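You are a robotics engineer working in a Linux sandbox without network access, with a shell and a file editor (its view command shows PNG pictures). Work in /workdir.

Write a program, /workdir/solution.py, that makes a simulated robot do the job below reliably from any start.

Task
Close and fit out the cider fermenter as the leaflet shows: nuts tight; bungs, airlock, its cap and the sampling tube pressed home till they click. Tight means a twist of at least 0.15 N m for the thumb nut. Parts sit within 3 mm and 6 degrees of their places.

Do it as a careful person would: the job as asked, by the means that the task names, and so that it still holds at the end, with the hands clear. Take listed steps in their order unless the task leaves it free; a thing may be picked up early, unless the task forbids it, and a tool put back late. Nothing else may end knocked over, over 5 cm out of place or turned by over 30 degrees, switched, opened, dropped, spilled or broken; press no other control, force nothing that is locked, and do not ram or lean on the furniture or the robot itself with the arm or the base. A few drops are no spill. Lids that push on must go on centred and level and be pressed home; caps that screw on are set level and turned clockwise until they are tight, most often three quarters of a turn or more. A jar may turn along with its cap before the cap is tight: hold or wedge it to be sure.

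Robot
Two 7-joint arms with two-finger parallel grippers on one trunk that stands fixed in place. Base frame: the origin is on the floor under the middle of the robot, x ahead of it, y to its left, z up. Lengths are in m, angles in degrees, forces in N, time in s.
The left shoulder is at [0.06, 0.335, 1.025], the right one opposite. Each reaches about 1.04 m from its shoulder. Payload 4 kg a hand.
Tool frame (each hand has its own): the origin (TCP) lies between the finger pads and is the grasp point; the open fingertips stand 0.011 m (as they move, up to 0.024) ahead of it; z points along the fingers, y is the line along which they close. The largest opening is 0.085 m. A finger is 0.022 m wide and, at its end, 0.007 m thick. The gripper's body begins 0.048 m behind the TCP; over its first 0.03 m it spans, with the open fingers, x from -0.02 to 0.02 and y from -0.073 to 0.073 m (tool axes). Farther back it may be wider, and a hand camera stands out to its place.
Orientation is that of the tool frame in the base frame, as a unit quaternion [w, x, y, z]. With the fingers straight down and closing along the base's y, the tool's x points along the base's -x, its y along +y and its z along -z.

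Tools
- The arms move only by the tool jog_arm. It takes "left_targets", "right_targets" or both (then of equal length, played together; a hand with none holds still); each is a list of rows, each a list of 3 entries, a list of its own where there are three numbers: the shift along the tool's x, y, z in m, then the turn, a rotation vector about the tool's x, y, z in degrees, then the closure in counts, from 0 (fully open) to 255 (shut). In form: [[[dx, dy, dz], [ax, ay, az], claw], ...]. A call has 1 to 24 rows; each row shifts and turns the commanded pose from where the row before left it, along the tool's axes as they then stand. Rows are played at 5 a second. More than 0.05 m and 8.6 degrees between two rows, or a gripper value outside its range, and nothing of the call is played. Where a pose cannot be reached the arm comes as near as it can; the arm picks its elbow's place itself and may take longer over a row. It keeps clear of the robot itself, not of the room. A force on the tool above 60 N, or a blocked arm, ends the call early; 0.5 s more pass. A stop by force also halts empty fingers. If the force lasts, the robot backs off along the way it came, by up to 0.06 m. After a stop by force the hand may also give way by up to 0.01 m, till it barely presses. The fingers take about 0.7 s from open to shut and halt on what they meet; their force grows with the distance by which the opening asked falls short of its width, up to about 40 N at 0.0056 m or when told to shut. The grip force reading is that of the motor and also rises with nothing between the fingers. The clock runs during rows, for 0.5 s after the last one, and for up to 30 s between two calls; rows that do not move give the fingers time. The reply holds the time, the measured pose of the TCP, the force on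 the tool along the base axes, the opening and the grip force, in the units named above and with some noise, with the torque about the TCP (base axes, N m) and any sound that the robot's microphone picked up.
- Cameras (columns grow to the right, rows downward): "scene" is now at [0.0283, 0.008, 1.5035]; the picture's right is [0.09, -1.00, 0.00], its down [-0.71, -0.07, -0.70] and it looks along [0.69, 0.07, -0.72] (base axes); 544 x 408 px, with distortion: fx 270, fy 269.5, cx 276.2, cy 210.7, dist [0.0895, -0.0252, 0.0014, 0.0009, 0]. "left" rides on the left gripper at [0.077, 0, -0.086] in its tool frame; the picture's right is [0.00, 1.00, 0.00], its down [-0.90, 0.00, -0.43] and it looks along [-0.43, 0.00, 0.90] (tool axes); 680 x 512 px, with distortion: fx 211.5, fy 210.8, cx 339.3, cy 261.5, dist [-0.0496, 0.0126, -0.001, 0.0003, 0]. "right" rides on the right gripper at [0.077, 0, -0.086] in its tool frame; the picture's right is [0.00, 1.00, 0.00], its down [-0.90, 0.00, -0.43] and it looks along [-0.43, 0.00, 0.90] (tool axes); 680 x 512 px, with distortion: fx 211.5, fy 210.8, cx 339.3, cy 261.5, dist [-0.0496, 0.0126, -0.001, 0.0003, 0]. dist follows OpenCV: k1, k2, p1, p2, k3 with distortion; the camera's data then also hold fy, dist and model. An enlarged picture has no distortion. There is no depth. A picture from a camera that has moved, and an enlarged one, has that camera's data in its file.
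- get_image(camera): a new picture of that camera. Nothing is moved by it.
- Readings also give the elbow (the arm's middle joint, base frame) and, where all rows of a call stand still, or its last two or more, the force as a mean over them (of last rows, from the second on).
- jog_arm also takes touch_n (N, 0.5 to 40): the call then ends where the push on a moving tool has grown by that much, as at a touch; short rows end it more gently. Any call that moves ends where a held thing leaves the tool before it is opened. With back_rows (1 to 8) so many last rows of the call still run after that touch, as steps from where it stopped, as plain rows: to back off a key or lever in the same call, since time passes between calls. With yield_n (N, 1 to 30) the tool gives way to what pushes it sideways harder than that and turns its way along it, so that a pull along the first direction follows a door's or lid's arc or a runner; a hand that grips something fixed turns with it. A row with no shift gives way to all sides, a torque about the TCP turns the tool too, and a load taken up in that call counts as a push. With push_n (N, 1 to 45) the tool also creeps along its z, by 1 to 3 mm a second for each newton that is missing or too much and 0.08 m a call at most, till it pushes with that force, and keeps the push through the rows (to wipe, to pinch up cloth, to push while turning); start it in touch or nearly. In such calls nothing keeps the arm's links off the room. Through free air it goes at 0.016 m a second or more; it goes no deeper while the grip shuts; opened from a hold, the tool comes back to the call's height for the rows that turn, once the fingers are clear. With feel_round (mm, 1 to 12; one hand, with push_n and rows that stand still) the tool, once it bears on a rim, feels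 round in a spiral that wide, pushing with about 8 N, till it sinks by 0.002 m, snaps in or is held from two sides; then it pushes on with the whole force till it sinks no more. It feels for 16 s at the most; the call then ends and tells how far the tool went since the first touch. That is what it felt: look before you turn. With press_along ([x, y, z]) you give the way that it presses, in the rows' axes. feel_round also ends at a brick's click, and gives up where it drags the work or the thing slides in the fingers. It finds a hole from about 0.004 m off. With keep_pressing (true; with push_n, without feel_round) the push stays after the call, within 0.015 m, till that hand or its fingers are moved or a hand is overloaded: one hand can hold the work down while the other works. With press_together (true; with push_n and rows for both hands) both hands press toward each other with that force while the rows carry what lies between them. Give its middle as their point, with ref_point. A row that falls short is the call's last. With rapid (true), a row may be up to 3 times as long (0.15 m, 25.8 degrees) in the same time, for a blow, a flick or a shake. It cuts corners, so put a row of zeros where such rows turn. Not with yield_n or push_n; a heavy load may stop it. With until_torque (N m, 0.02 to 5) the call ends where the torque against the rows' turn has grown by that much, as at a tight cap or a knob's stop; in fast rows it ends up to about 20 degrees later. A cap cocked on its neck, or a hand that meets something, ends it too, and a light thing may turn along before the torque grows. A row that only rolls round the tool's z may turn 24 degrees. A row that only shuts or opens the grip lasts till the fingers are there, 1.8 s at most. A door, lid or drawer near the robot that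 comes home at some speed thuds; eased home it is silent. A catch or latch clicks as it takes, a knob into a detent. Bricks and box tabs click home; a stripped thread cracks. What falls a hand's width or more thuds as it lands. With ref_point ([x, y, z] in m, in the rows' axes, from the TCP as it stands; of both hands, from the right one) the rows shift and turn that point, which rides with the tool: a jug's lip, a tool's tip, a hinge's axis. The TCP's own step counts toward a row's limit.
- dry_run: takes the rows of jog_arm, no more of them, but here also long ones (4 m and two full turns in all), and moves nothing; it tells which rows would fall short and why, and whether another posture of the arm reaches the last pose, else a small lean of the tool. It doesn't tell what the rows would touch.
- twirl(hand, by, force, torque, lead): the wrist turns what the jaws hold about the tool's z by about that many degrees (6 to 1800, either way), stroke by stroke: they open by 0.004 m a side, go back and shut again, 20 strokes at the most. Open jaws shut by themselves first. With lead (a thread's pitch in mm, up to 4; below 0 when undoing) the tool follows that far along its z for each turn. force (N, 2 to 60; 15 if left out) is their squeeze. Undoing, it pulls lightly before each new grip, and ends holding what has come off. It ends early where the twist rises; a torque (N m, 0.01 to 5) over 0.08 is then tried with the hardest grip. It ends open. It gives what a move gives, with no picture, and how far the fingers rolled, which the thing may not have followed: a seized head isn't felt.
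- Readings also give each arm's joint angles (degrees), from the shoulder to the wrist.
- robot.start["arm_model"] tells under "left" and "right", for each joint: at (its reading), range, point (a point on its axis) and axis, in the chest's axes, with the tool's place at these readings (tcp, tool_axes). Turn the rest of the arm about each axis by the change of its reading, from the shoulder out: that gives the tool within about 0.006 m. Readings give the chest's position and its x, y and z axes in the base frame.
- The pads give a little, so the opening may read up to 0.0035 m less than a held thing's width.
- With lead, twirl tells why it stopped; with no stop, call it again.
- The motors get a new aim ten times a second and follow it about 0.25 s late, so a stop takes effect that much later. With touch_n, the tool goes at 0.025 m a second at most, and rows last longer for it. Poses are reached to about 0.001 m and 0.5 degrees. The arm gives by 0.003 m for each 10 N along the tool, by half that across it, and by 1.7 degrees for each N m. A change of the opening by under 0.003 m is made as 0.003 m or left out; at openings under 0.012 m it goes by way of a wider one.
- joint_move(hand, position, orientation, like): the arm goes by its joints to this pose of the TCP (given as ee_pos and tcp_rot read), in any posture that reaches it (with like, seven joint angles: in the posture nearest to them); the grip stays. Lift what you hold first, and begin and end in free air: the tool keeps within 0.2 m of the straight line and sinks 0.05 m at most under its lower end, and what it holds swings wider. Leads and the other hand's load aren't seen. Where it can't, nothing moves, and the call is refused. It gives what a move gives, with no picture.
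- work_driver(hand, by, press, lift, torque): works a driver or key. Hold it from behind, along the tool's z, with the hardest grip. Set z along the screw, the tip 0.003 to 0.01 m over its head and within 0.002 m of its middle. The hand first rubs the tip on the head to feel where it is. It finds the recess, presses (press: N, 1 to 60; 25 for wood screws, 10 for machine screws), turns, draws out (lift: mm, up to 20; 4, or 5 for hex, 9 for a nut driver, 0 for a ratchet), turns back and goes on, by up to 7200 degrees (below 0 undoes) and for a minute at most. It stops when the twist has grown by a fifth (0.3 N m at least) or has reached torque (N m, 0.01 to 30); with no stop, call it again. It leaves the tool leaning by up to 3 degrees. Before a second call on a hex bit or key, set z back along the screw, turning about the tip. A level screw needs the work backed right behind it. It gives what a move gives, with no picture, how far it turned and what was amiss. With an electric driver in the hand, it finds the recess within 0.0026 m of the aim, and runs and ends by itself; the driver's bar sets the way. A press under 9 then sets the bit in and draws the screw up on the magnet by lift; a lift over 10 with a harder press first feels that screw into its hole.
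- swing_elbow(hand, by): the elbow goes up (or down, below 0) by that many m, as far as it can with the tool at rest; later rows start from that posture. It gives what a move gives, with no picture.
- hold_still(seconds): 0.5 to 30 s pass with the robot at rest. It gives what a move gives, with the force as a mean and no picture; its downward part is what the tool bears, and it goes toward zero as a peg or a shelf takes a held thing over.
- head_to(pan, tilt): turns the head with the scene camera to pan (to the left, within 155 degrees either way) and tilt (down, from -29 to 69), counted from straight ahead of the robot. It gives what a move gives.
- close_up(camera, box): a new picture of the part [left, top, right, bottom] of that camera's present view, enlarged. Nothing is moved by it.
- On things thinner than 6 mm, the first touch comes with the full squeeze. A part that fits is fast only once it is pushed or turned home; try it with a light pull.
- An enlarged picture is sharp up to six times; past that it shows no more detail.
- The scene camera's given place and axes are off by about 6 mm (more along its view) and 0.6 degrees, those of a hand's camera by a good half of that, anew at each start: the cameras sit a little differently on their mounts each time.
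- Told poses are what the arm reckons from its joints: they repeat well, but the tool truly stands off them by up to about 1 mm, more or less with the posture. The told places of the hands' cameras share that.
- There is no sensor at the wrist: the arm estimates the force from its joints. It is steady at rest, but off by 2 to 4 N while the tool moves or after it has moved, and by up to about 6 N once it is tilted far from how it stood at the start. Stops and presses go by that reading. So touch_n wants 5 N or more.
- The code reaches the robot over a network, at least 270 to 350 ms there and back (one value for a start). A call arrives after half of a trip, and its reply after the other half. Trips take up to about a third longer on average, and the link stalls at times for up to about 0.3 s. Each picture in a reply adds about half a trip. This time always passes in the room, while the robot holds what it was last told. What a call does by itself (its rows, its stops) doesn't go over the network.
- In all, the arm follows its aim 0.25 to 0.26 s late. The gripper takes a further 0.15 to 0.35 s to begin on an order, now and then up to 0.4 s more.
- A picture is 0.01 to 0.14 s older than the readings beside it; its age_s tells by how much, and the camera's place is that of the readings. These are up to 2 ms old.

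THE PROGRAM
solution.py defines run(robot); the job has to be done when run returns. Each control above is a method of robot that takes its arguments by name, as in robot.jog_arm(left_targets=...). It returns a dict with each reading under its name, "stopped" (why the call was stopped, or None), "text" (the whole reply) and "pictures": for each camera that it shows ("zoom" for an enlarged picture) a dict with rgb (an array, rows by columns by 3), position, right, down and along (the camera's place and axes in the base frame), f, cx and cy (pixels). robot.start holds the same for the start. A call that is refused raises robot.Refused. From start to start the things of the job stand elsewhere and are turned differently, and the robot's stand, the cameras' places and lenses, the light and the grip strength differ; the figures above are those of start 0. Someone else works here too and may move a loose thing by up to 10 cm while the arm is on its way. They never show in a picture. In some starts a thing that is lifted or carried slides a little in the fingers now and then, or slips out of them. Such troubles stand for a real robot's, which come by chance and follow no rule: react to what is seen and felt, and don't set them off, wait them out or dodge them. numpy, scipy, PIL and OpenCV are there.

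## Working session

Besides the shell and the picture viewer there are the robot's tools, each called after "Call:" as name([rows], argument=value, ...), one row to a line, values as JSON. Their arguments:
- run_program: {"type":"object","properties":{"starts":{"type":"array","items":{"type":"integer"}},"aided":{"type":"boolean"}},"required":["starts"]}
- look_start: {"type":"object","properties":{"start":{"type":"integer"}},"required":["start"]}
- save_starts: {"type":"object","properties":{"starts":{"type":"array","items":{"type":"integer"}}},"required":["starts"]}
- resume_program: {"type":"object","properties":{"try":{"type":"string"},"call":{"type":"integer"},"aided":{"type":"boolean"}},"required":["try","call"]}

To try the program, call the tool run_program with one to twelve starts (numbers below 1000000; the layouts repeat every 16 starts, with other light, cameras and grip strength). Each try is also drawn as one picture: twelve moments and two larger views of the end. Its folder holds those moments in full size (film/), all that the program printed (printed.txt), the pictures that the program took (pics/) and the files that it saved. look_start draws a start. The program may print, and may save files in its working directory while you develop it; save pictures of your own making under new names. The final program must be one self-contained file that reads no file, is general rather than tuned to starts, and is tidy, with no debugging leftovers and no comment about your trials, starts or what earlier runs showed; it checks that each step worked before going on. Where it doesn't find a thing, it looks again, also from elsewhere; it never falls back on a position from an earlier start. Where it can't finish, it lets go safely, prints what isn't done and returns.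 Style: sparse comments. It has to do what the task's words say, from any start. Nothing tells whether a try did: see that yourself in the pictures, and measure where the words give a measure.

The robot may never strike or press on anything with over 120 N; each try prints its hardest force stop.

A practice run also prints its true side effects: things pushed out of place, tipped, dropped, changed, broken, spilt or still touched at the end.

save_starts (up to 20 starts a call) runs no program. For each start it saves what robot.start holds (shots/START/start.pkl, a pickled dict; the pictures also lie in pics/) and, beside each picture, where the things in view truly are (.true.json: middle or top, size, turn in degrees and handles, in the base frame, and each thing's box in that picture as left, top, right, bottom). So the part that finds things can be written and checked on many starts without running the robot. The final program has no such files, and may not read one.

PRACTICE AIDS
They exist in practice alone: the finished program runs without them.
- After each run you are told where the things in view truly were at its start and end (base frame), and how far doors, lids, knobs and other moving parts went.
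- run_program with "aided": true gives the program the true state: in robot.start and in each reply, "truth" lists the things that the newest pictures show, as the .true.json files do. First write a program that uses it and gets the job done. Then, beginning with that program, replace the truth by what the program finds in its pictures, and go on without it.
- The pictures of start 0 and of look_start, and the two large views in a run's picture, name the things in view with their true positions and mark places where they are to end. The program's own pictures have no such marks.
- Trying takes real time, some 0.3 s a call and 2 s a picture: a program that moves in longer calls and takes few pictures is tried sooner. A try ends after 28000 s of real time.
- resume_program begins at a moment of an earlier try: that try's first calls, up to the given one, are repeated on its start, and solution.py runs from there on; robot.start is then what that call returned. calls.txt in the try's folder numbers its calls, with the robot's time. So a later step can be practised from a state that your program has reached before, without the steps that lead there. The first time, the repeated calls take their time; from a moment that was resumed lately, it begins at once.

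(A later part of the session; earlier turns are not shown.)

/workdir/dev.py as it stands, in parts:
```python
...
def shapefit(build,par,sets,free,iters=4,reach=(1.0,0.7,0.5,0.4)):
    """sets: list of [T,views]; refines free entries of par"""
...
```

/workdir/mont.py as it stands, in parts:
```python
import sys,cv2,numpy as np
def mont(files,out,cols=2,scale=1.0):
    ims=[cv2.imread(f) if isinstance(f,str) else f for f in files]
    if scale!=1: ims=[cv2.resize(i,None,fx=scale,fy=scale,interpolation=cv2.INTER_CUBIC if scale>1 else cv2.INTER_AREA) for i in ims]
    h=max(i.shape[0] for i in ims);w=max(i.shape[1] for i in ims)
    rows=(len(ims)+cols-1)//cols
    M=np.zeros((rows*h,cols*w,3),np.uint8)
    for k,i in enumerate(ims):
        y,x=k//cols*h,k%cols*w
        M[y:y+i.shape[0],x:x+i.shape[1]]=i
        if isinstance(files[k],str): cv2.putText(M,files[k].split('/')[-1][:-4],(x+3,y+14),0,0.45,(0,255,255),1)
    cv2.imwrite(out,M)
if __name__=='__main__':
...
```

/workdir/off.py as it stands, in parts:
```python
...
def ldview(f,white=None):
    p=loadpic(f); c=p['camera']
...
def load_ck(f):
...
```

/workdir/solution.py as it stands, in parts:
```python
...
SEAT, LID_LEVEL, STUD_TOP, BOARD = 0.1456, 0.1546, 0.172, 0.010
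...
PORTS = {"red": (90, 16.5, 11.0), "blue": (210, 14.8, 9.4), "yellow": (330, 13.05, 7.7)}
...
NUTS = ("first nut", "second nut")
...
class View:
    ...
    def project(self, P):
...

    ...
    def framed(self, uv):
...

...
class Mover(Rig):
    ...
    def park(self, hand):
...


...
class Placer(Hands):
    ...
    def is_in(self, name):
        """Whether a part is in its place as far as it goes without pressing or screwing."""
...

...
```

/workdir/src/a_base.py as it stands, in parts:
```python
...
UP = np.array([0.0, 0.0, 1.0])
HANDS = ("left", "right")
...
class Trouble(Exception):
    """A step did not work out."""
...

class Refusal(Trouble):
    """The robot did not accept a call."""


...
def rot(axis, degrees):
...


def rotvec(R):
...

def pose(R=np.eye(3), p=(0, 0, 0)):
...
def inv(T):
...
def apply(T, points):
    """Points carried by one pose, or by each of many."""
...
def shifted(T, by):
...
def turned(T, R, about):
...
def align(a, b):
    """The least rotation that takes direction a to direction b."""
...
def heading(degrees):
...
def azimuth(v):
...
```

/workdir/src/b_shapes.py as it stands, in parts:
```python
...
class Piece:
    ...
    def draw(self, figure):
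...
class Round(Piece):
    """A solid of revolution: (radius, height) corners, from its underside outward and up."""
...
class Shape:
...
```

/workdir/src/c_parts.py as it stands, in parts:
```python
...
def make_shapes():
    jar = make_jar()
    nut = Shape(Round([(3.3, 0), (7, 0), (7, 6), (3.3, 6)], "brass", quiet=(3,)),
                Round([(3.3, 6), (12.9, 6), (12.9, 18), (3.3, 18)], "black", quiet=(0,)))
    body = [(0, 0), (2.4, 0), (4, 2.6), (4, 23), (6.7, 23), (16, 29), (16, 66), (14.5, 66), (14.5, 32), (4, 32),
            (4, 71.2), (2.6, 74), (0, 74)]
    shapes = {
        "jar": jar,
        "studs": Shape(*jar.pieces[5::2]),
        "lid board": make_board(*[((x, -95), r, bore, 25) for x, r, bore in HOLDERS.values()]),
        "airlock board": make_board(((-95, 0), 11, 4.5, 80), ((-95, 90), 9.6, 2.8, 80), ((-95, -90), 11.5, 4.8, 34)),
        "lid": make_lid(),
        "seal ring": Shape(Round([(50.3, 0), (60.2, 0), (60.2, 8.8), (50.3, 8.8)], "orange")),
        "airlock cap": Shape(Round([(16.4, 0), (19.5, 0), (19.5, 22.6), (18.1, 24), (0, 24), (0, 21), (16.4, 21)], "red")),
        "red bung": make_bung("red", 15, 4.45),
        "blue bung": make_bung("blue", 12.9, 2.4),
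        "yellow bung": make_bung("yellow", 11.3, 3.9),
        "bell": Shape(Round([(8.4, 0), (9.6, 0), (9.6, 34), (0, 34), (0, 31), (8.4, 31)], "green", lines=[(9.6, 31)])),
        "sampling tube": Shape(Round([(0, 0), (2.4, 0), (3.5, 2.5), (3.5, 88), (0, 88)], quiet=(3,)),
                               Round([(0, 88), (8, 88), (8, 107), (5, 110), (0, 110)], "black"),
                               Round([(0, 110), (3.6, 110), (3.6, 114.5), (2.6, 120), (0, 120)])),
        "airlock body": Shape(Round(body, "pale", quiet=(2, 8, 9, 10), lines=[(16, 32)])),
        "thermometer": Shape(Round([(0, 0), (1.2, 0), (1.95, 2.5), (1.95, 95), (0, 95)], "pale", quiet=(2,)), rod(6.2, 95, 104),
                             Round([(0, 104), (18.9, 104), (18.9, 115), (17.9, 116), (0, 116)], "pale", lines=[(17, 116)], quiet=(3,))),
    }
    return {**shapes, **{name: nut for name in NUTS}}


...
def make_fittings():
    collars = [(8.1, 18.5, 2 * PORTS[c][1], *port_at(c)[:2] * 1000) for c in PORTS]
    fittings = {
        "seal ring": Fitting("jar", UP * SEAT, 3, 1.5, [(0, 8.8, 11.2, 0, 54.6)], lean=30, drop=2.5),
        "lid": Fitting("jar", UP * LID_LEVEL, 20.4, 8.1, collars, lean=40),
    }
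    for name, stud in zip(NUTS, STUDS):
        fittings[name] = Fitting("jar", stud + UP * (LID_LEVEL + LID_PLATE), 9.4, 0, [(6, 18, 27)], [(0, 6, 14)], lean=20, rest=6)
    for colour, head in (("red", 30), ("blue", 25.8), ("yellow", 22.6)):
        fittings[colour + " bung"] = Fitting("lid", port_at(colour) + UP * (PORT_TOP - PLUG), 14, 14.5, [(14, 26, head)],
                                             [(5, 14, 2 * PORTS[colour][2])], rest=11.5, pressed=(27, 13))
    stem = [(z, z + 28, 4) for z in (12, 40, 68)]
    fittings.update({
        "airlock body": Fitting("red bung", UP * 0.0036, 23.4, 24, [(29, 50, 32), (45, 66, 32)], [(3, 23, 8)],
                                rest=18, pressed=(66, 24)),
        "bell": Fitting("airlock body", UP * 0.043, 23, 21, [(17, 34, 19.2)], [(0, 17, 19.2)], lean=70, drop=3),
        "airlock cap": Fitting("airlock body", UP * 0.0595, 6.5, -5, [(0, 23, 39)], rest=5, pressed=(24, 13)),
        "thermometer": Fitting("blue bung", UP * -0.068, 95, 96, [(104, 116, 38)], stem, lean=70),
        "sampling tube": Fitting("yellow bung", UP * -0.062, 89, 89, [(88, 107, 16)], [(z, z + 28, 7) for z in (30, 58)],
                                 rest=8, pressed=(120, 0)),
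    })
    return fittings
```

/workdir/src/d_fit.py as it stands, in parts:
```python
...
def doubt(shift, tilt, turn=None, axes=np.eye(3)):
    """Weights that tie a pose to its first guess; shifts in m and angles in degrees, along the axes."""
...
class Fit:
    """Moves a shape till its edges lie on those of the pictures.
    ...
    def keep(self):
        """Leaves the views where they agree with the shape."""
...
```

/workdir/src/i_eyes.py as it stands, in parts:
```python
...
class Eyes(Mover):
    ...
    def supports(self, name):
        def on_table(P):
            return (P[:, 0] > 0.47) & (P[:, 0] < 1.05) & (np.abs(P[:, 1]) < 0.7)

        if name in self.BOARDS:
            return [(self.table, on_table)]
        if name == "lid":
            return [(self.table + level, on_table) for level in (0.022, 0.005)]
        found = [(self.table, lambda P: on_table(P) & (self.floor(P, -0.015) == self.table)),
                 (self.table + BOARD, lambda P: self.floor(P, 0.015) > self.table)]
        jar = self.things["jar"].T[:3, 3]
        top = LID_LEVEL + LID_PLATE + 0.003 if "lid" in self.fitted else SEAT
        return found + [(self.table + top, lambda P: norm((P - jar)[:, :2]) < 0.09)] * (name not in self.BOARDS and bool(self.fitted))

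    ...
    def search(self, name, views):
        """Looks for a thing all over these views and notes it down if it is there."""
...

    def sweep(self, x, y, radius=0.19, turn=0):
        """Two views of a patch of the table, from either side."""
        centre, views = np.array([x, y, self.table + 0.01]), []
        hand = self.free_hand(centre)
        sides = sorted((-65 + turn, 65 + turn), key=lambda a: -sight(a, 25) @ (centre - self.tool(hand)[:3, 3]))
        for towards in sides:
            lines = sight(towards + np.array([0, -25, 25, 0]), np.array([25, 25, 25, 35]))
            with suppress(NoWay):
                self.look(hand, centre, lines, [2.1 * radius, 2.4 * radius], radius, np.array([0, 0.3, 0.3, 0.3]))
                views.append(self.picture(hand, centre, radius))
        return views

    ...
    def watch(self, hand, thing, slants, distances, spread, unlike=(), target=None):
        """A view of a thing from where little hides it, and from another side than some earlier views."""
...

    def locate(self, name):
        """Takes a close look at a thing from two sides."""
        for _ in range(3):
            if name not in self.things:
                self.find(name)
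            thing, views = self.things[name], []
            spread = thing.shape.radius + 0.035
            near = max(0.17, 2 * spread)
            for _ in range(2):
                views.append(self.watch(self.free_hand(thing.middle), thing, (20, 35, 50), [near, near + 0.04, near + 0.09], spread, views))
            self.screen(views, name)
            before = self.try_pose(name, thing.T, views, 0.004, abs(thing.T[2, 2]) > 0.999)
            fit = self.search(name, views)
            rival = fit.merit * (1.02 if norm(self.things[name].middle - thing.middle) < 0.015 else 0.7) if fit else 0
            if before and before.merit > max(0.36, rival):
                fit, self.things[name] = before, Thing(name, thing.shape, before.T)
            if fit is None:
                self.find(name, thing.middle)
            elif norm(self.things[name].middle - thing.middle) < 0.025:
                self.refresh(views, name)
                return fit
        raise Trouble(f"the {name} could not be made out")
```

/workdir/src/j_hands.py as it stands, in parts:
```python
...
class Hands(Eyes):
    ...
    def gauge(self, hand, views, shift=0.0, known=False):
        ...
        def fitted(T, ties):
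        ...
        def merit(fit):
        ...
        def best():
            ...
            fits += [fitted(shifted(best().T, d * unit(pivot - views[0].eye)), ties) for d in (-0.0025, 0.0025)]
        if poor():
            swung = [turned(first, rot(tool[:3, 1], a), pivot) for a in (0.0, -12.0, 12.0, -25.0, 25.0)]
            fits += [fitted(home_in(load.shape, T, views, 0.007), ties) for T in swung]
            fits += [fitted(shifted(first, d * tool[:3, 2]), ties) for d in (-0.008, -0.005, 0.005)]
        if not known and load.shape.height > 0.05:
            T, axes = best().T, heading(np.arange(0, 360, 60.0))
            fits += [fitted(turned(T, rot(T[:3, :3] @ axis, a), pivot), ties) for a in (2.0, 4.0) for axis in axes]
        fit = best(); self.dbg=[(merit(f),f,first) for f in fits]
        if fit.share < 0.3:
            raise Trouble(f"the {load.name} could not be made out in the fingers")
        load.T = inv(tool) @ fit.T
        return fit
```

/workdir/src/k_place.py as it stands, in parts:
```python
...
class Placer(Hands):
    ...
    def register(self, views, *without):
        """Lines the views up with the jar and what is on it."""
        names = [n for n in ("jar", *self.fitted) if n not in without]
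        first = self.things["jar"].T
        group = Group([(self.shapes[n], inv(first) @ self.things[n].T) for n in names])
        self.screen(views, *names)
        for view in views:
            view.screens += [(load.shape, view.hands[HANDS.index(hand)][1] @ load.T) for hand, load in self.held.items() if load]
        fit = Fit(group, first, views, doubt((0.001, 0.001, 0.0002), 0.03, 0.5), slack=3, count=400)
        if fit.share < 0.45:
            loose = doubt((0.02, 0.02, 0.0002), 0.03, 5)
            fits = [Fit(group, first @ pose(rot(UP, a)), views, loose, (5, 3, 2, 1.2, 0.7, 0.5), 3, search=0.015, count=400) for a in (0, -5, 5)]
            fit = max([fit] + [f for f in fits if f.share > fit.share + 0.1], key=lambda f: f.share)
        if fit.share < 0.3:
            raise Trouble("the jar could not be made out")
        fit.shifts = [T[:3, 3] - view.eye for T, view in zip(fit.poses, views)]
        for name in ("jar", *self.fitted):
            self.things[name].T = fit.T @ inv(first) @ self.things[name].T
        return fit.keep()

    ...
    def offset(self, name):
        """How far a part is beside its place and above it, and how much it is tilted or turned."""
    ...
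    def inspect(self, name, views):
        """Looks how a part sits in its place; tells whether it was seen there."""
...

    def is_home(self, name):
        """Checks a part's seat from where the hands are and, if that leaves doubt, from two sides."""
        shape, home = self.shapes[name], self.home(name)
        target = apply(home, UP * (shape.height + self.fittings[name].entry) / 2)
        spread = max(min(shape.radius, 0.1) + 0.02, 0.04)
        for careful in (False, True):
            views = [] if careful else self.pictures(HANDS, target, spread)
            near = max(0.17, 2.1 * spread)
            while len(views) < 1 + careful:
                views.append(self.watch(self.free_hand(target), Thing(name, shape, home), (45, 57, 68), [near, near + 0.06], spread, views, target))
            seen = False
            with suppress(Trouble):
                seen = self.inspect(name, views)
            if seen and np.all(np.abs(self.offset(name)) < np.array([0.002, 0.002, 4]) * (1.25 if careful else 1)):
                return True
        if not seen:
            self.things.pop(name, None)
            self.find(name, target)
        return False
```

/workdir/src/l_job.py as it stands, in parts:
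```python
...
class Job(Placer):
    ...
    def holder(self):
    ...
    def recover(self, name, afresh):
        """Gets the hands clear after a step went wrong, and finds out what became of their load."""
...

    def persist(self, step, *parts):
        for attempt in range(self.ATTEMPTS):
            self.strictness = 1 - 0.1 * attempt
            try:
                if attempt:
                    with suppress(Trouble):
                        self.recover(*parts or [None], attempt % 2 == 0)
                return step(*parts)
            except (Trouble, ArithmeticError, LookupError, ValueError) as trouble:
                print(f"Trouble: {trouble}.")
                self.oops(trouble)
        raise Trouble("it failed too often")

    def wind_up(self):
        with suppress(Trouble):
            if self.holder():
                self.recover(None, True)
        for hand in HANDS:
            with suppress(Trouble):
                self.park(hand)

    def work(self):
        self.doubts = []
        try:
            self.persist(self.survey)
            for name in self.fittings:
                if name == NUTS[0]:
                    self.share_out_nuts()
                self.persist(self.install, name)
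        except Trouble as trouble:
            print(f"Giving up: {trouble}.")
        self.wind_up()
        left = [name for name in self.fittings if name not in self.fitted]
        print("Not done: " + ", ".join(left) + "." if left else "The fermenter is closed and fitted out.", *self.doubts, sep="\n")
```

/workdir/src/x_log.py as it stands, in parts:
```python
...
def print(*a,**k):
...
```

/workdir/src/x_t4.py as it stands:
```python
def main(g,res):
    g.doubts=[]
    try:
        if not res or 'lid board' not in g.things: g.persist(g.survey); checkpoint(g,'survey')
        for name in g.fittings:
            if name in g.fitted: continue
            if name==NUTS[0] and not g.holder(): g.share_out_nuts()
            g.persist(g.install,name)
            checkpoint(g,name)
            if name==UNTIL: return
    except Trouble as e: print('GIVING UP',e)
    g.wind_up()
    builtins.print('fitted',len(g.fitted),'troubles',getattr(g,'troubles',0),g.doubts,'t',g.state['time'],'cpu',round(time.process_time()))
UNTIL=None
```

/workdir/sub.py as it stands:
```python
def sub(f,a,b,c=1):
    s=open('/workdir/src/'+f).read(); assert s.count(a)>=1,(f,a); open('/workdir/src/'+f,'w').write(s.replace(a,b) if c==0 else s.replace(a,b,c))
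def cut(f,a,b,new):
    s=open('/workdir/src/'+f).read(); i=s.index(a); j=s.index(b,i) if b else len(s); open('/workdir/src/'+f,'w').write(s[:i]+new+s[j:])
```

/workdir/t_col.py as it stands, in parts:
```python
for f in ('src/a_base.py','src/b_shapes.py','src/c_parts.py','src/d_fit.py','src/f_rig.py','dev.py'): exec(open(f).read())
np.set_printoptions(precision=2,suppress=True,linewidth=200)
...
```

View /tmp/m.png

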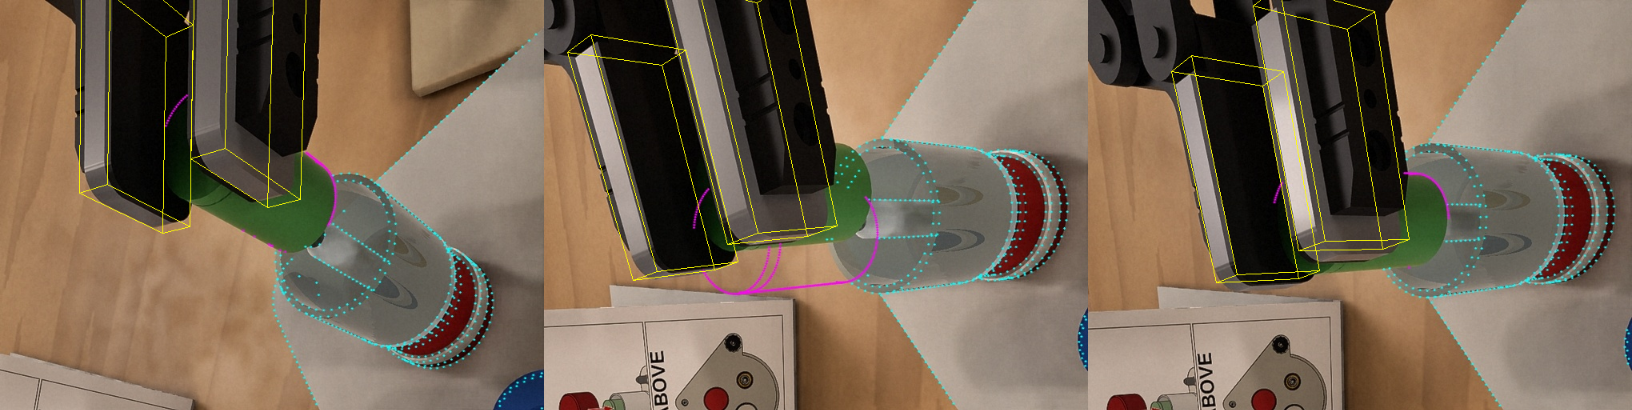

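```bash
cd /workdir && python3 - <<'E'
import json
for s in (0,3,10,15):
    for t in json.load(open(f'sv/s{s}_truth.json')):
        if s==0 or 'bell' in t['name']: print(s,t['name'],t['size'],t['centre'],t.get('tilt'))
E
cat dev.py; cat t_geo2.py | head -30
```

```text
0 cider fermenter [0.194, 0.164, 0.175] [0.728, 0.057, 0.828] 0
0 seal ring [0.12, 0.12, 0.009] [0.881, -0.321, 0.752] 8
0 fermenter lid [0.194, 0.159, 0.019] [0.805, 0.382, 0.771] 0
0 airlock bell [0.019, 0.019, 0.034] [0.708, -0.318, 0.767] 0
0 thermometer [0.038, 0.038, 0.116] [0.69, -0.217, 0.761] 81
0 thumb nut [0.027, 0.027, 0.018] [0.729, 0.204, 0.749] 0
0 thumb nut [0.027, 0.027, 0.018] [0.567, 0.232, 0.749] 0
0 red bung [0.03, 0.03, 0.027] [0.666, 0.488, 0.764] 0
0 blue bung [0.026, 0.026, 0.027] [0.666, 0.436, 0.764] 0
0 yellow bung [0.023, 0.023, 0.027] [0.668, 0.533, 0.753] 0
0 airlock body [0.032, 0.032, 0.074] [0.584, 0.055, 0.756] 90
0 airlock cap [0.039, 0.039, 0.024] [0.728, -0.395, 0.76] 27
0 sampling tube [0.016, 0.016, 0.12] [0.714, -0.154, 0.81] 0
3 airlock bell [0.019, 0.019, 0.034] [0.624, -0.249, 0.767] 0
10 airlock bell [0.019, 0.019, 0.034] [0.554, -0.326, 0.749] 89
15 airlock bell [0.019, 0.019, 0.034] [0.664, -0.358, 0.749] 89
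import json,glob,pickle,sys,time
import numpy as np,cv2
from mont import mont
def loadpic(f):
    f=f[:-4] if f.endswith('.png') else f
    d={k:(np.array(v) if isinstance(v,list) and k!='hands' else v) for k,v in json.load(open(f+'.json')).items()}
    d['rgb']=cv2.imread(f+'.png')[:,:,::-1].copy()
    return d
def backp(d,uv,z):
    uv=np.atleast_2d(uv).astype(float)
    r=(uv[:,:1]-d['cx'])/d['f']*d['right']+(uv[:,1:]-d['cy'])/d['f']*d['down']+d['along']
    return d['position']+r*((z-d['position'][2])/r[:,2:])
def draw(view,items,scale=1.0,count=400):
    im=cv2.resize(view.rgb[:,:,::-1],None,fx=scale,fy=scale,interpolation=cv2.INTER_CUBIC)
    for it in items:
        shape,T=it[:2]
        P,uv,n,l=outline(view,shape,T,count)
        for u,v in (uv+0.5)*scale-0.5: cv2.circle(im,(int(u*16),int(v*16)),10,it[2] if len(it)>2 else (255,0,255),-1,cv2.LINE_AA,4)
    return im
def shapefit(build,par,sets,free,iters=4,reach=(1.0,0.7,0.5,0.4)):
    """sets: list of [T,views]; refines free entries of par"""
    for it in range(iters):
        sh=build(par); H=np.eye(len(free))/1.0**2; g=np.zeros(len(free))
        vs=[build({**par,k:par[k]+0.02}) for k in free]
        for S in sets:
            T,views=S[:2]
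            f=Fit(sh,T,views,S[2] if len(S)>2 else doubt(0.01,5),reaches=(reach[it],)*2,count=300,slack=2).keep(); S[0]=T=f.T
            Hs=np.zeros((len(free)+6+3*len(views),)*2); gs=np.zeros(len(Hs)); n=len(free)
            Hs[n:n+6,n:n+6]=S[2] if len(S)>2 else doubt(0.01,5)
            for k,(v,Tv) in enumerate(zip(views,f.poses)):
                T0=v.T; v.T=Tv
                eye=apply(inv(T),v.eye); sp=max(sh.radius*6/300,2.5*v.pixel(T[:3,3]))
                raw=lambda s:np.vstack([p.edges(eye,sp)[0] for p in s.pieces])
                p0=raw(sh); P,J,off,w=f.measure(v,reach[it]/1000,300)
                if len(P):
                    from scipy.spatial import cKDTree
                    sp=max(sh.radius*6/300,2.5*v.pixel(apply(T,sh.middle))); p0=raw(sh)
                    idx=cKDTree(apply(T,p0)).query(P)[1]
                    rows=np.zeros((len(P),len(Hs)))
                    for j,s in enumerate(vs):
                        p1=raw(s)
                        if len(p1)==len(p0): rows[:,j]=np.sum(J*((p1-p0)[idx]@T[:3,:3].T),1)/0.02
                    rows[:,n:n+6]=np.hstack([J,np.cross(P-apply(T,sh.middle),J)]); rows[:,n+6+3*k:n+9+3*k]=-J
                    Hs+=rows.T@(rows*w[:,None]); gs+=rows.T@(off*w)
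                Hs[n+6+3*k:n+9+3*k,n+6+3*k:n+9+3*k]+=np.eye(3)/(2*Fit.SLACK[v.camera])**2
                v.T=T0
            K=Hs[:n,n:]@np.linalg.inv(Hs[n:,n:]); H+=Hs[:n,:n]-K@Hs[n:,:n]; g+=gs[:n]-K@gs[n:]
        d=np.linalg.solve(H,g)
        for k,x in zip(free,d): par[k]+=x
    sd=np.sqrt(np.diag(np.linalg.inv(H)))
    print(' '.join(f'{k}={par[k]:.2f}({s:.2f})' for k,s in zip(free,sd)))
    return par
__name__='x'; exec(open('t_geo.py').read())
L=dict(R=66,ear=14,sx=83,py=80,t=8,h=18.6,c=0.6,ci=1.4,band=12.6,ry=31,bx=26.85,by=-15.5,yx=26.85,yy=-15.5,ro=16.55,ri=10.9,bo=14.85,bi=9.2,yo=13.15,yi=7.6,sr=3.6,pr=4.6)
def jar(p):
    z=p['z']
    ps=[Slab(eared_disc(p['R'],p['ear'],83,p['py']),p['z0'],z),
        Round([(p['m'],p['z0']),(p['lo'],p['z0']),(p['lo'],z),(p['lo'],p['lz']),(p['lc'],p['lz']),(p['li'],p['lz1']),(p['li'],p['seat']),(p['m'],p['seat'])],quiet=(0,1),lines=[(p['lo'],z)]),
        Round([(0,z),(p['pr'],z),(p['pr'],p['pz1']),(p['pr2'],p['pz']),(0,p['pz'])],at=(0,p['py']))]
    ps[0].holds=lambda P,s=ps[0]:Slab.holds(s,P)&(np.hypot(P[...,0],P[...,1])>0.063)
    for s in (-1,1):
        ps+=[rod(p['br'],z,p['bz'],at=(s*p['sx'],0)),Round([(0,p['bz']),(p['sr'],p['bz']),(p['sr'],p['sz1']),(p['sr2'],p['sz']),(0,p['sz'])],at=(s*p['sx'],0),lines=[(p['sr'],p['thr'])])]
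    return Shape(*ps)
d='runs/005_start15/'; tr={t['name']:t for t in json.load(open(d+'truth.json'))}
t=tr['fermenter lid']; R=rot(UP,t['yaw']); T=pose(R,np.array(t['centre'])-R[:,1]*0.014-[0,0,0.009])
mounts={'left':np.eye(4)}
V=lambda names:[View('left',loadpic(d+n),mounts['left']) for n in names]
names=['lid0_0','lid1_0','lid2_0','lid0_1','lid1_1','lid2_1']
f=Fit(lid(L),T,V(names),doubt(0.0005,0.1,1),reaches=(6,5,4,3,2,1.5,1,1,.5),mounts=mounts)
print(f.T[:3,3],np.round(f.shares,2),mounts['left'][:3,3],np.degrees(rotvec(mounts['left'][:3,:3])))
#(lid,L,[[f.T,V(names)]],[k for k in L if k not in ('sx',)],reach=(.5,.4,.4,.3))
# manual triangulation helper on the jar
vs={n:V([n])[0] for n in [f'jarL{a}_{b}' for a in range(3) for b in range(5)]}
t=tr['cider fermenter']; R=rot(UP,t['yaw']); T=pose(R,np.array(t['centre'])-R[:,1]*0.012-[0,0,0.088])
J=dict(z=146,z0=132,R=69.8,ear=14,py=80,m=48,lo=66,lc=62.5,li=60.7,lz=150,lz1=148,seat=146,pr=3.85,pz1=172,pr2=2.5,pz=175,br=9,bz=154.7,sx=83,sr=3,sz1=170.5,sr2=2,sz=172,thr=161)
names=[f'jarL{a}_{b}' for a in range(3) for b in (0,1,2,3,4) if (a,b) not in ((0,1),(2,1))]
sj=[[T,V(names),doubt([0.002,0.002,0.00003],0.05,1)]]
for k in range(3): J=shapefit(jar,J,sj,list(J),reach=[(1,1,1,.7),(.7,.7,.5,.5),(.5,.5,.4,.4)][k])
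b=jar(J); S=sj[0]; f=Fit(b,S[0],S[1],doubt(0.002,1)).keep(); print(f.T[:3,3])
mont([draw(S[1][names.index(n)],[(b,f.T)],1.0) for n in ('jarL1_4','jarL2_3','jarL2_4')],'/tmp/a.png',3,0.9)
```

```bash
cd /workdir && grep -h "try bell" runs/0{18,21,24}_start0/log.txt | cut -c1-120 | head; cat > /tmp/t10.py <<'E'
exec(open('/workdir/off.py').read())
g=load_ck('runs/025_start10/ck_398.pkl')
def bell(p): return Shape(Round([(p['ri'],0),(p['r'],0),(p['r'],p['h']),(0,p['h']),(0,31),(p['ri'],31)],'green',lines=[(p['r'],p['l'])]))
sets=[]
for ns in ([401,404,408,410],[449,452,456]):
    V=[ldview(f'runs/025_start10/p{n:04d}') for n in ns]
    for v in V[2:]: v.camera='right'
    f=g.search('bell',V[:2]); print(f.T[:3,3],f.shares)
    sets.append([f.T,V,doubt(0.01,5,0.1,f.T[:3,:3])])
P=dict(r=9.6,ri=8.4,h=34,l=31)
for k in range(3): P=shapefit(bell,P,sets,list(P),reach=(1,.7,.5,.4))
b=bell(P); ims=[]
for T,V,t in sets:
    f=Fit(b,T,V,t).keep(); print(apply(f.T,b.middle),np.round(f.shares,2),g.table); ims+=[draw(v,[(b,f.T)]) for v in V]
mont(ims,'/tmp/m.png',4,0.6)
E
OMP_NUM_THREADS=1 python3 /tmp/t10.py
```

```text
   try bell [392, 394] at [ 0.7076 -0.3184  0.7636] tilt 0 share 0.72 col 0.82 merit 0.75
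   try bell [392, 394] at [ 0.7076 -0.3184  0.7636] tilt 0 share 0.72 col 0.82 merit 0.72
   try bell [392, 394] at [ 0.7076 -0.3182  0.7645] tilt 0 share 0.60 col 0.86 merit 0.60
   try bell [392, 394] at [ 0.7076 -0.3192  0.7566] tilt 45 share 0.21 col 0.87 merit 0.21
   try bell [392, 394] at [ 0.7076 -0.3184  0.7636] tilt 0 share 0.72 col 0.82 merit 0.75
   try bell [392, 394] at [ 0.7077 -0.3183  0.7645] tilt 0 share 0.59 col 0.86 merit 0.61
[ 0.5691 -0.3193  0.7447] [np.float64(0.6504059836214988), np.float64(0.7090166951142047)]
[ 0.6195 -0.5387  0.745 ] [np.float64(0.5662794715257377), np.float64(0.589847058628329)]
r=9.56(0.04) ri=9.03(0.08) h=34.10(0.06) l=30.75(0.05)
r=9.63(0.02) ri=9.50(0.13) h=34.28(0.04) l=30.96(0.03)
r=9.66(0.03) ri=9.55(0.07) h=34.25(0.04) l=30.97(0.03)
[ 0.5517 -0.3258  0.742 ] [0.6  0.59 0.69 0.7 ] 0.7384896369944035
[ 0.6033 -0.5328  0.7427] [0.49 0.69 0.65] 0.7384896369944035
```

View /tmp/m.png

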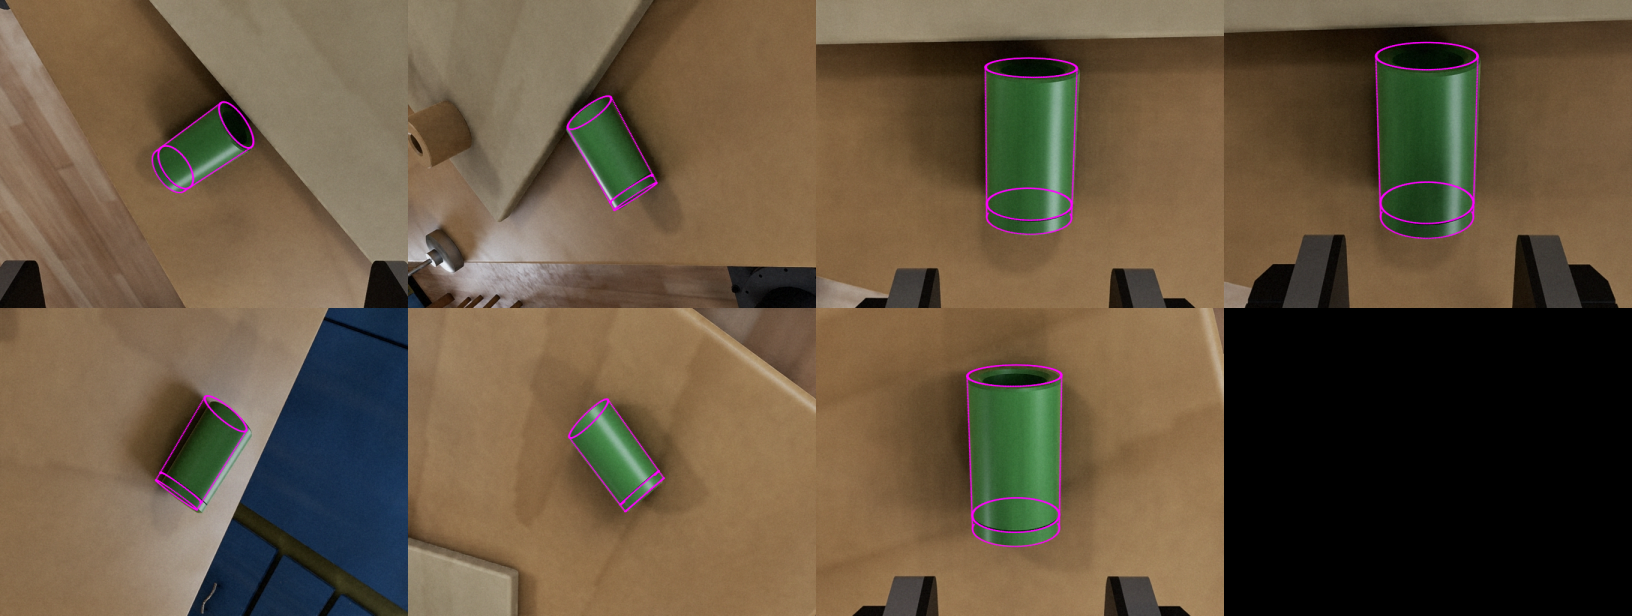

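```bash
cd /workdir && cat > /tmp/t10.py <<'E'
exec(open('/workdir/off.py').read())
g=load_ck('runs/025_start10/ck_398.pkl')
def bell(p): return Shape(Round([(p['ri'],0),(p['rc'],0),(p['r'],p['c']),(p['r'],p['h']),(0,p['h']),(0,30),(p['ri'],30)],'green',lines=[(p['r'],p['l'])]))
sets=[]
for ns in ([401,404,408,410],[449,452,456]):
    V=[ldview(f'runs/025_start10/p{n:04d}') for n in ns]
    f=g.search('bell',V[:2]); T=f.T; T[:3,:3]=align(T[:3,2],T[:3,2]*(1,1,0))@T[:3,:3]; T[2,3]=g.table+0.0093
    ties=doubt(0.01,5,0.1,f.T[:3,:3]); ties[2,2]=1e10
    sets.append([T,V,ties])
P=dict(r=9.3,rc=8.3,c=1,ri=6.5,h=33.5,l=30.5)
for k in range(3): P=shapefit(bell,P,sets,list(P),reach=(1.5,.7,.5,.4))
b=bell(P); ims=[]
for T,V,t in sets:
    f=Fit(b,T,V,t,slack=2); print([(P[:3,3]-v.eye).round(4) for P,v in zip(f.poses,V)]); f.keep(); print(apply(f.T,b.middle),np.round(f.shares,2),g.table); ims+=[draw(v,[(b,f.T)],count=100) for v in V]
mont(ims[2:4]+ims[6:]+[cv2.imread('runs/025_start10/p0434.png')],'/tmp/m.png',2,1.1)
E
OMP_NUM_THREADS=1 python3 /tmp/t10.py
```

```text
r=9.57(0.02) rc=8.27(1.00) c=0.49(0.03) ri=7.33(0.05) h=33.36(0.06) l=30.32(0.05)
r=9.50(0.03) rc=8.27(1.00) c=0.34(0.03) ri=8.23(0.07) h=33.24(0.06) l=30.22(0.06)
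r=9.45(0.02) rc=8.48(0.08) c=0.28(0.02) ri=8.50(0.09) h=33.08(0.07) l=30.07(0.06)
[array([ 0.0003, -0.0004, -0.    ]), array([ 0.0004, -0.0001, -0.0003]), array([ 0.0002,  0.0003, -0.0001]), array([-0.0009,  0.0002, -0.0021])]
[ 0.5537 -0.3257  0.7477] [0.67 0.69 0.55 0.75] 0.7384896369944035
[array([-0.    , -0.0001, -0.0001]), array([ 0.0001,  0.0001, -0.0003]), array([-0.    ,  0.    , -0.0001])]
[ 0.6035 -0.5324  0.7479] [0.73 0.7  0.75] 0.7384896369944035
```

View /tmp/m.png

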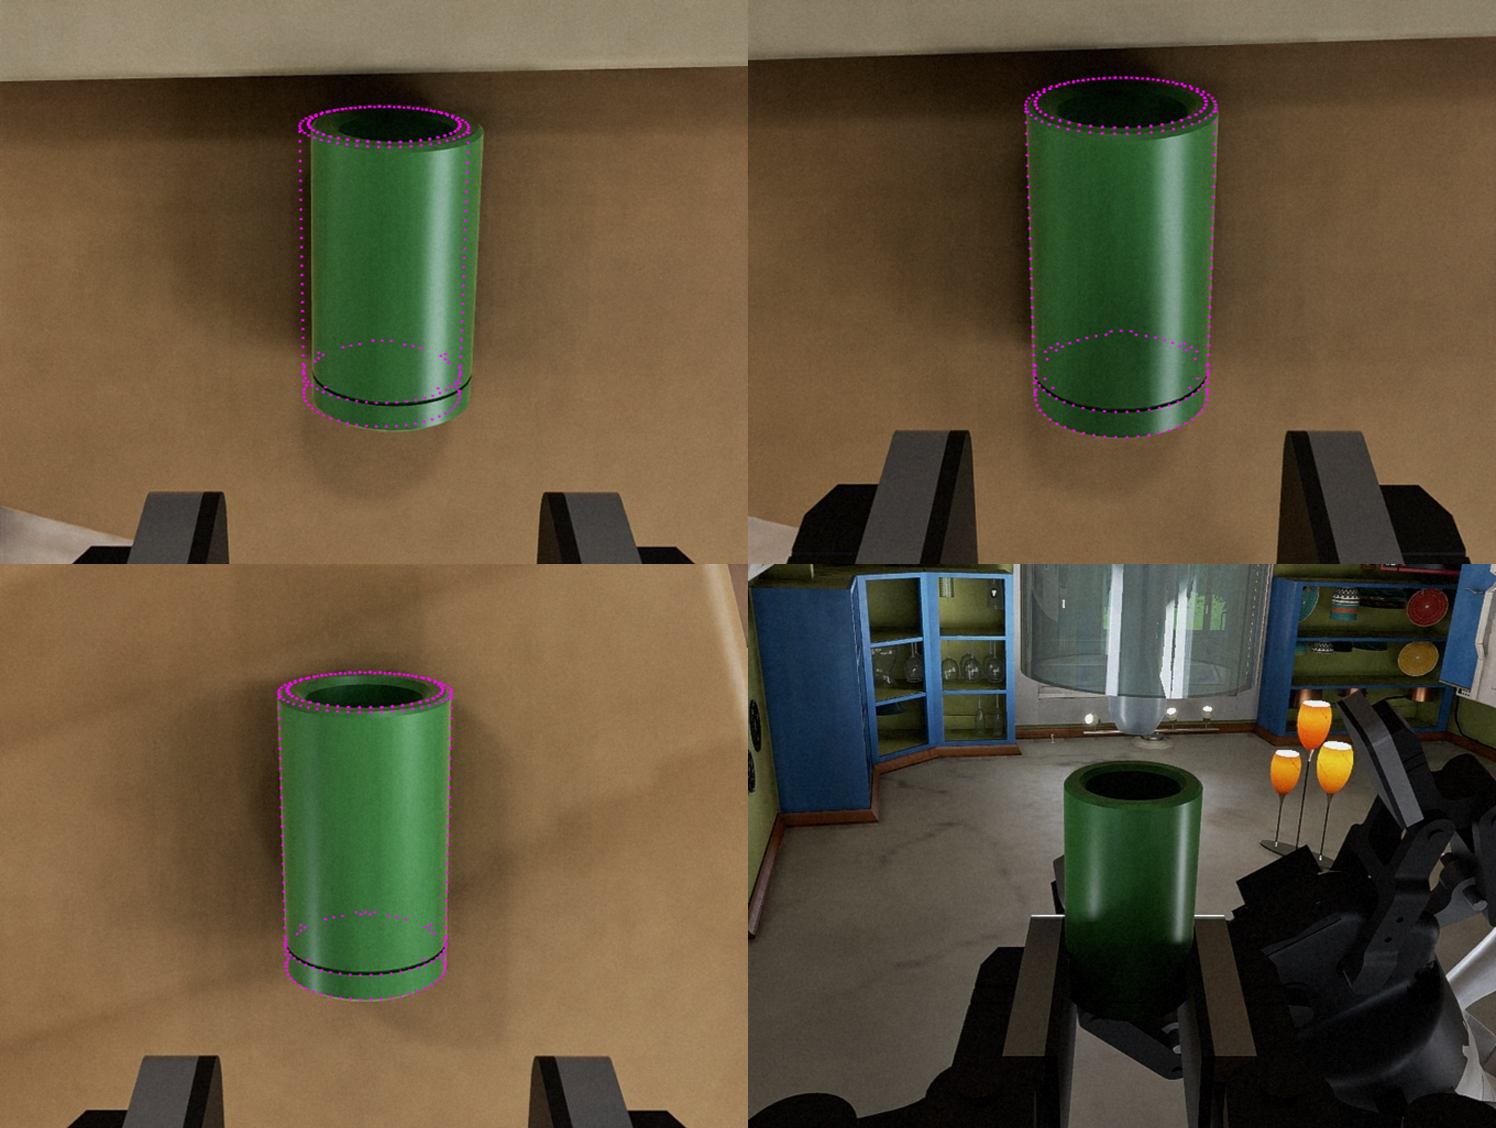

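```bash
cd /workdir && python3 - <<'E'
s=open('/tmp/t10.py').read()
s=s.replace("""Round([(p['ri'],0),(p['rc'],0),(p['r'],p['c']),(p['r'],p['h']),(0,p['h']),(0,30),(p['ri'],30)],'green',lines=[(p['r'],p['l'])])""","""Round([(p['ri'],p['zi']),(p['rc']-.2,0),(p['rc'],0),(p['r'],p['c']),(p['r'],p['h']),(0,p['h']),(0,31),(p['ri'],31)],'green',lines=[(p['r'],p['l'])],quiet=(1,7))""").replace("P=dict(r=9.3,rc=8.3,c=1,ri=6.5,h=33.5,l=30.5)","P=dict(r=9.35,rc=8.4,c=1,ri=6.45,zi=1.8,h=34,l=31)").replace("reach=(1.5,.7,.5,.4)","reach=(.5,.4,.3,.3)").replace("P=dict","""sets[0][1].pop(2)
for S in sets: S[0]=Fit(g.shapes['bell'],S[0],S[1],S[2]).T
P=dict""").replace("ims[2:4]+ims[6:]","ims[2:3]+ims[5:]").replace("+[cv2.imread('runs/025_start10/p0434.png')]","")
open('/tmp/t10.py','w').write(s)
E
OMP_NUM_THREADS=1 python3 /tmp/t10.py
```

```text
r=9.28(0.03) rc=8.83(0.07) c=0.53(0.05) ri=6.69(0.24) zi=1.36(0.09) h=33.20(0.07) l=30.16(0.07)
r=9.30(0.03) rc=8.76(0.06) c=0.25(0.03) ri=6.65(0.08) zi=1.13(0.05) h=33.08(0.08) l=30.06(0.08)
r=9.23(1.00) rc=8.78(0.05) c=0.17(0.04) ri=6.63(0.07) zi=1.09(0.05) h=32.98(0.05) l=29.97(0.05)
[array([-0.0002,  0.0003, -0.0007]), array([ 0.0003, -0.001 ,  0.0015]), array([-0.0001,  0.0007, -0.0006])]
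[ 0.5545 -0.3258  0.7477] [0.72 0.77 0.77] 0.7384896369944035
[array([ 0.0001, -0.0001, -0.0001]), array([ 0.0001,  0.0001, -0.0001]), array([-0.0001, -0.    , -0.0003])]
[ 0.6036 -0.5326  0.7478] [0.76 0.81 0.77] 0.7384896369944035
```

```bash
cd /workdir && python3 - <<'E'
from sub import *
sub('c_parts.py','''Shape(Round([(8.4, 0), (9.6, 0), (9.6, 34), (0, 34), (0, 31), (8.4, 31)], "green", lines=[(9.6, 31)])),''','''Shape(Round(bell, "green", lines=[(9.3, 30.3)], quiet=(1, 7))),''')
sub('c_parts.py','''    shapes = {
''','''    bell = [(6.6, 1.2), (8.4, 0), (8.8, 0), (9.3, 0.4), (9.3, 33.4), (0, 33.4), (0, 30.3), (6.6, 30.3)]
    shapes = {
''')
sub('c_parts.py','UP * 0.043, 23, 21, [(17, 34, 19.2)], [(0, 17, 19.2)], lean=70, drop=3)','UP * 0.0435, 26, 21, [(17, 33, 18.8)], [(0, 17, 18.8)], lean=70, drop=3)')
E
OMP_NUM_THREADS=1 python3 /tmp/t8.py | tail -30
```

```text
  p[189, 191] place [0.73 0.7 ] sh [1.0, 0.5] part [0.74 0.59] off [-0.  -0.2 -0.2] [ 0.1  0.1 -0. ] u0.26
[ 0.7894  0.0158 -0.0426] [ 2.0421 22.634   0.8793] 0.9597232341766357
  p[193, 194] place [0.76 0.74] sh [0.6, 0.5] part [0.73 0.6 ] off [ 0.1  0.3 -0. ] [-0.  -0.1 -0. ] u0.23
[ 0.0929  0.0102 -0.0449] [ 0.6165 14.5364  0.179 ] 0.5578150749206543
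  p[198, 199] place [0.66 0.7 ] sh [0.5, 0.9] part [0.74 0.64] off [-0.   0.   0.2] [-0.1  0.   0. ] u0.23
[ 0.0137 -0.0069 -0.0068] [1.6506 7.9981 0.1894] 0.5528736114501953
  p[423, 425] place [0.79 0.59] sh [2.4, 1.3] part [0.64 0.87] off [-6.5 -0.  -1.7] [-1.1  2.4 -0.1] u0.16
1.1438977718353271
0.4 [0.49 0.06] [0.191 0.12 ] [-0.   0.5  0.3] 2
0.9 [0.64 0.87] [0.201 0.105] [ 2.6  1.8 -7.5] 3
0.9 [0.64 0.87] [0.201 0.105] [ 2.6  1.8 -7.5] 3
0.9 [0.64 0.87] [0.201 0.105] [ 2.6  1.9 -7.5] 3
  p[434, 436] place [0.77 0.71] sh [2.3, 1.4] part [0.64 0.83] off [-5.9  0.3 -1.9] [-0.8  1.5  0. ] u0.15
1.122633695602417
0.4 [0.46 0.15] [0.19  0.108] [ 0.1 -0.2  0.5] 1
0.84 [0.63 0.77] [0.197 0.083] [ 3.1  1.6 -7.5] 0
0.8 [0.62 0.7 ] [0.196 0.071] [ 3.2  1.5 -7.9] 1
0.87 [0.64 0.83] [0.201 0.092] [ 2.8  1.7 -7.2] 2
```

```bash
cd /workdir && python3 - <<'E'
from sub import *
sub('j_hands.py','fit = best(); self.dbg=[(merit(f),f,first) for f in fits]','fit = best()')
sub('i_eyes.py','''        if name in self.BOARDS:
            return [(self.table, on_table)]
        if name == "lid":
            return [(self.table + level, on_table) for level in (0.022, 0.005)]
''','''        if name in (*self.BOARDS, "jar"):
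            return [(self.table, on_table)]
        if name == "lid":
            return [(self.table + level, on_table) for level in ([LID_LEVEL] if name in self.fitted else [0.022, 0.005])]
''')
sub('i_eyes.py','''    def locate(self, name):''','''    def follow_jar(self):
        """Finds the jar anew, with all that is on it."""
        name = "lid" if "lid" in self.fitted else "jar"
        for turn in (0, 40):
            views = self.sweep(*self.things["jar"].T[:2, 3], 0.17, turn, SEAT)
            group = {n: self.things.pop(n) for n in ("jar", *self.fitted)}
            fit = self.search(name, views)
            self.things.update(group)
            if fit:
                move = fit.T @ inv(group[name].T)
                place = apply(move, group[name].T[:3, 3])
                move = pose(rot(UP, azimuth(move[:3, 0])))
                move = shifted(move, (place - apply(move, group[name].T[:3, 3])) * (1, 1, 0))
                for thing in group.values():
                    thing.T = move @ thing.T
                return
        raise JarLost("the jar was not found again")

    def locate(self, name):''')
sub('i_eyes.py','''    def sweep(self, x, y, radius=0.19, turn=0):
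        """Two views of a patch of the table, from either side."""
        centre, views = np.array([x, y, self.table + 0.01]), []''','''    def sweep(self, x, y, radius=0.19, turn=0, height=0.01):
        """Two views of a patch of the table, from either side."""
        centre, views = np.array([x, y, self.table + height]), []''')
sub('a_base.py','''class Refusal(Trouble):''','''class JarLost(Trouble):
    """The jar is not where it was."""


class Refusal(Trouble):''')
sub('k_place.py','raise Trouble("the jar could not be made out")','raise JarLost("the jar could not be made out")')
sub('k_place.py','''            seen = False
            with suppress(Trouble):
                seen = self.inspect(name, views)
''','''            try:
                seen = self.inspect(name, views)
            except JarLost:
                if careful:
                    raise
                continue
''')
sub('l_job.py','''    def persist(self, step, *parts):
        for attempt in range(self.ATTEMPTS):
            self.strictness = 1 - 0.1 * attempt
            try:
                if attempt:
                    with suppress(Trouble):
                        self.recover(*parts or [None], attempt % 2 == 0)
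                return step(*parts)
            except (Trouble, ArithmeticError, LookupError, ValueError) as trouble:
                print(f"Trouble: {trouble}.")
                self.oops(trouble)
        raise Trouble("it failed too often")
''','''    def persist(self, step, *parts):
        last = None
        for attempt in range(self.ATTEMPTS):
            self.strictness = 1 - 0.1 * attempt
            try:
                with suppress(Trouble):
                    if attempt:
                        self.recover(*parts or [None], attempt % 2 == 0)
                with suppress(Trouble):
                    if isinstance(last, JarLost):
                        self.follow_jar()
                return step(*parts)
            except (Trouble, ArithmeticError, LookupError, ValueError) as trouble:
                print(f"Trouble: {trouble}.")
                self.oops(trouble)
                last = trouble
        raise Trouble("it failed too often")

    def review(self):
        """Looks the finished work over, and mends what a later step has disturbed."""
        top, views = apply(self.things["lid"].T, UP * 0.04), []
        for hand in HANDS:
            with suppress(Trouble):
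                views.append(self.watch(hand, self.things["lid"], (45, 57), [0.24, 0.3], 0.11, views, top))
        for name in (*NUTS, *[c + " bung" for c in PORTS], "airlock cap", "thermometer", "sampling tube"):
            T, home = self.things[name].T, False
            with suppress(Trouble):
                home = views and self.inspect(name, views) and self.fits(name, 1.25) or self.is_home(name)
            if home:
                self.things[name].T = self.home(name)
            else:
                self.fitted.remove(name)
                self.persist(self.install, name)
''')
sub('l_job.py','T, home = self.things[name].T, False','home = False')
sub('k_place.py','''            if seen and np.all(np.abs(self.offset(name)) < np.array([0.002, 0.002, 4]) * (1.25 if careful else 1)):''','''            if seen and self.fits(name, 1.25 if careful else 1):''')
sub('k_place.py','''    def is_home(self, name):''','''    def fits(self, name, leeway):
        return bool(np.all(np.abs(self.offset(name)) < np.array([0.002, 0.002, 4]) * leeway))

    def is_home(self, name):''')
sub('l_job.py','''                self.persist(self.install, name)
        except Trouble''','''                self.persist(self.install, name)
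            self.review()
        except Trouble''')
sub('x_t4.py','''    except Trouble as e''','''        g.review()
    except Trouble as e''')
E
cat > /tmp/t11.py <<'E'
exec(open('/workdir/off.py').read())
import re
for d,ck,name in (('runs/025_start10',54,'jar'),('runs/025_start7',312,'lid'),('runs/025_start10',592,'lid')):
    g=load_ck(f'{d}/ck_{ck}.pkl')
    V=[]
    for f in sorted(glob.glob(d+'/p0*.json')):
        n=int(f[-9:-5])
        if (n>54)!=(name=='lid') or n>ck+40 or n<(ck-30)*(name=='lid'): continue
        v=ldview(f[:-5],g.whites[json.load(open(f))['camera']]); P=apply(g.things['jar'].T,0.06*heading(np.arange(0,360,30.))+UP*SEAT)
        if v.camera!='scene' and v.framed(v.project(P)).mean()>0.7: v.n=n; V.append(v)
    V=V[-2:]; print([v.n for v in V])
    if not V: continue
    T0=g.things['jar'].T.copy(); M=turned(pose(p=[0.05,-0.06,0]),rot(UP,20.),T0[:3,3])
    for n in ('jar',*g.fitted): g.things[n].T=M@g.things[n].T
    g.sweep=lambda *a:V
    try: g.follow_jar(); D=inv(T0)@g.things['jar'].T; print(D[:3,3],np.degrees(rotvec(D[:3,:3])))
    except Trouble as e: print(e)
E
OMP_NUM_THREADS=1 python3 /tmp/t11.py; ./build.sh x_log.py x_dev.py x_t4.py; python3 -m pyflakes solution.py 2>&1 | head
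```

```text
[21, 41]
[-0.0002  0.003   0.    ] [-0.      0.0001 -0.2177]
[]
[627, 628]
[ 0.0001  0.0001 -0.    ] [-0.0001 -0.0003 -0.1592]
python3.13: No module named pyflakes
```

```bash
cd /workdir && python3 - <<'E'
from sub import *
cut('i_eyes.py','''        for turn in (0, 40):
            views = self.sweep(*self.things["jar"]''','''        raise JarLost("the jar was not found again")''','''        for hand in HANDS:
            self.park(hand)
        for turn in (0, 40):
            views = self.sweep(*self.things["jar"].T[:2, 3], 0.17, turn, SEAT)
            group = {n: self.things.pop(n) for n in ("jar", *self.fitted)}
            fit = self.search(name, views)
            self.things.update(group)
            if fit and fit.merit > 0.45:
                before = group[name].T
                move = pose(rot(UP, azimuth(fit.T[:3, 0])), [*fit.T[:2, 3], before[2, 3]]) @ inv(before)
                for thing in group.values():
                    thing.T = move @ thing.T
                return
''')
sub('l_job.py','''                with suppress(Trouble):
                    if attempt:
                        self.recover(*parts or [None], attempt % 2 == 0)
                with suppress(Trouble):
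                    if isinstance(last, JarLost):
                        self.follow_jar()
''','''                if attempt:
                    with suppress(Trouble):
                        self.recover(*parts or [None], attempt % 2 == 0)
                if isinstance(last, JarLost) and not (self.holder() and self.is_in(self.held[self.holder()].name)):
                    with suppress(Trouble):
                        self.follow_jar()
''')
E
sed -i 's/g.sweep=lambda \*a:V/g.sweep=lambda *a:V; g.park=lambda h:0/' /tmp/t11.py; OMP_NUM_THREADS=1 python3 /tmp/t11.py; ./build.sh x_log.py x_dev.py x_t4.py; python3 -c "import ast;ast.parse(open('solution.py').read())"; du -sh runs; df -h /workdir | tail -1
```

```text
[21, 41]
[-0.0002  0.003   0.    ] [ 0.0366  0.0042 -0.2178]
[]
[627, 628]
the jar was not found again
1.6G	runs
/dev/vda        252G  3.2G   78G   4% /
```

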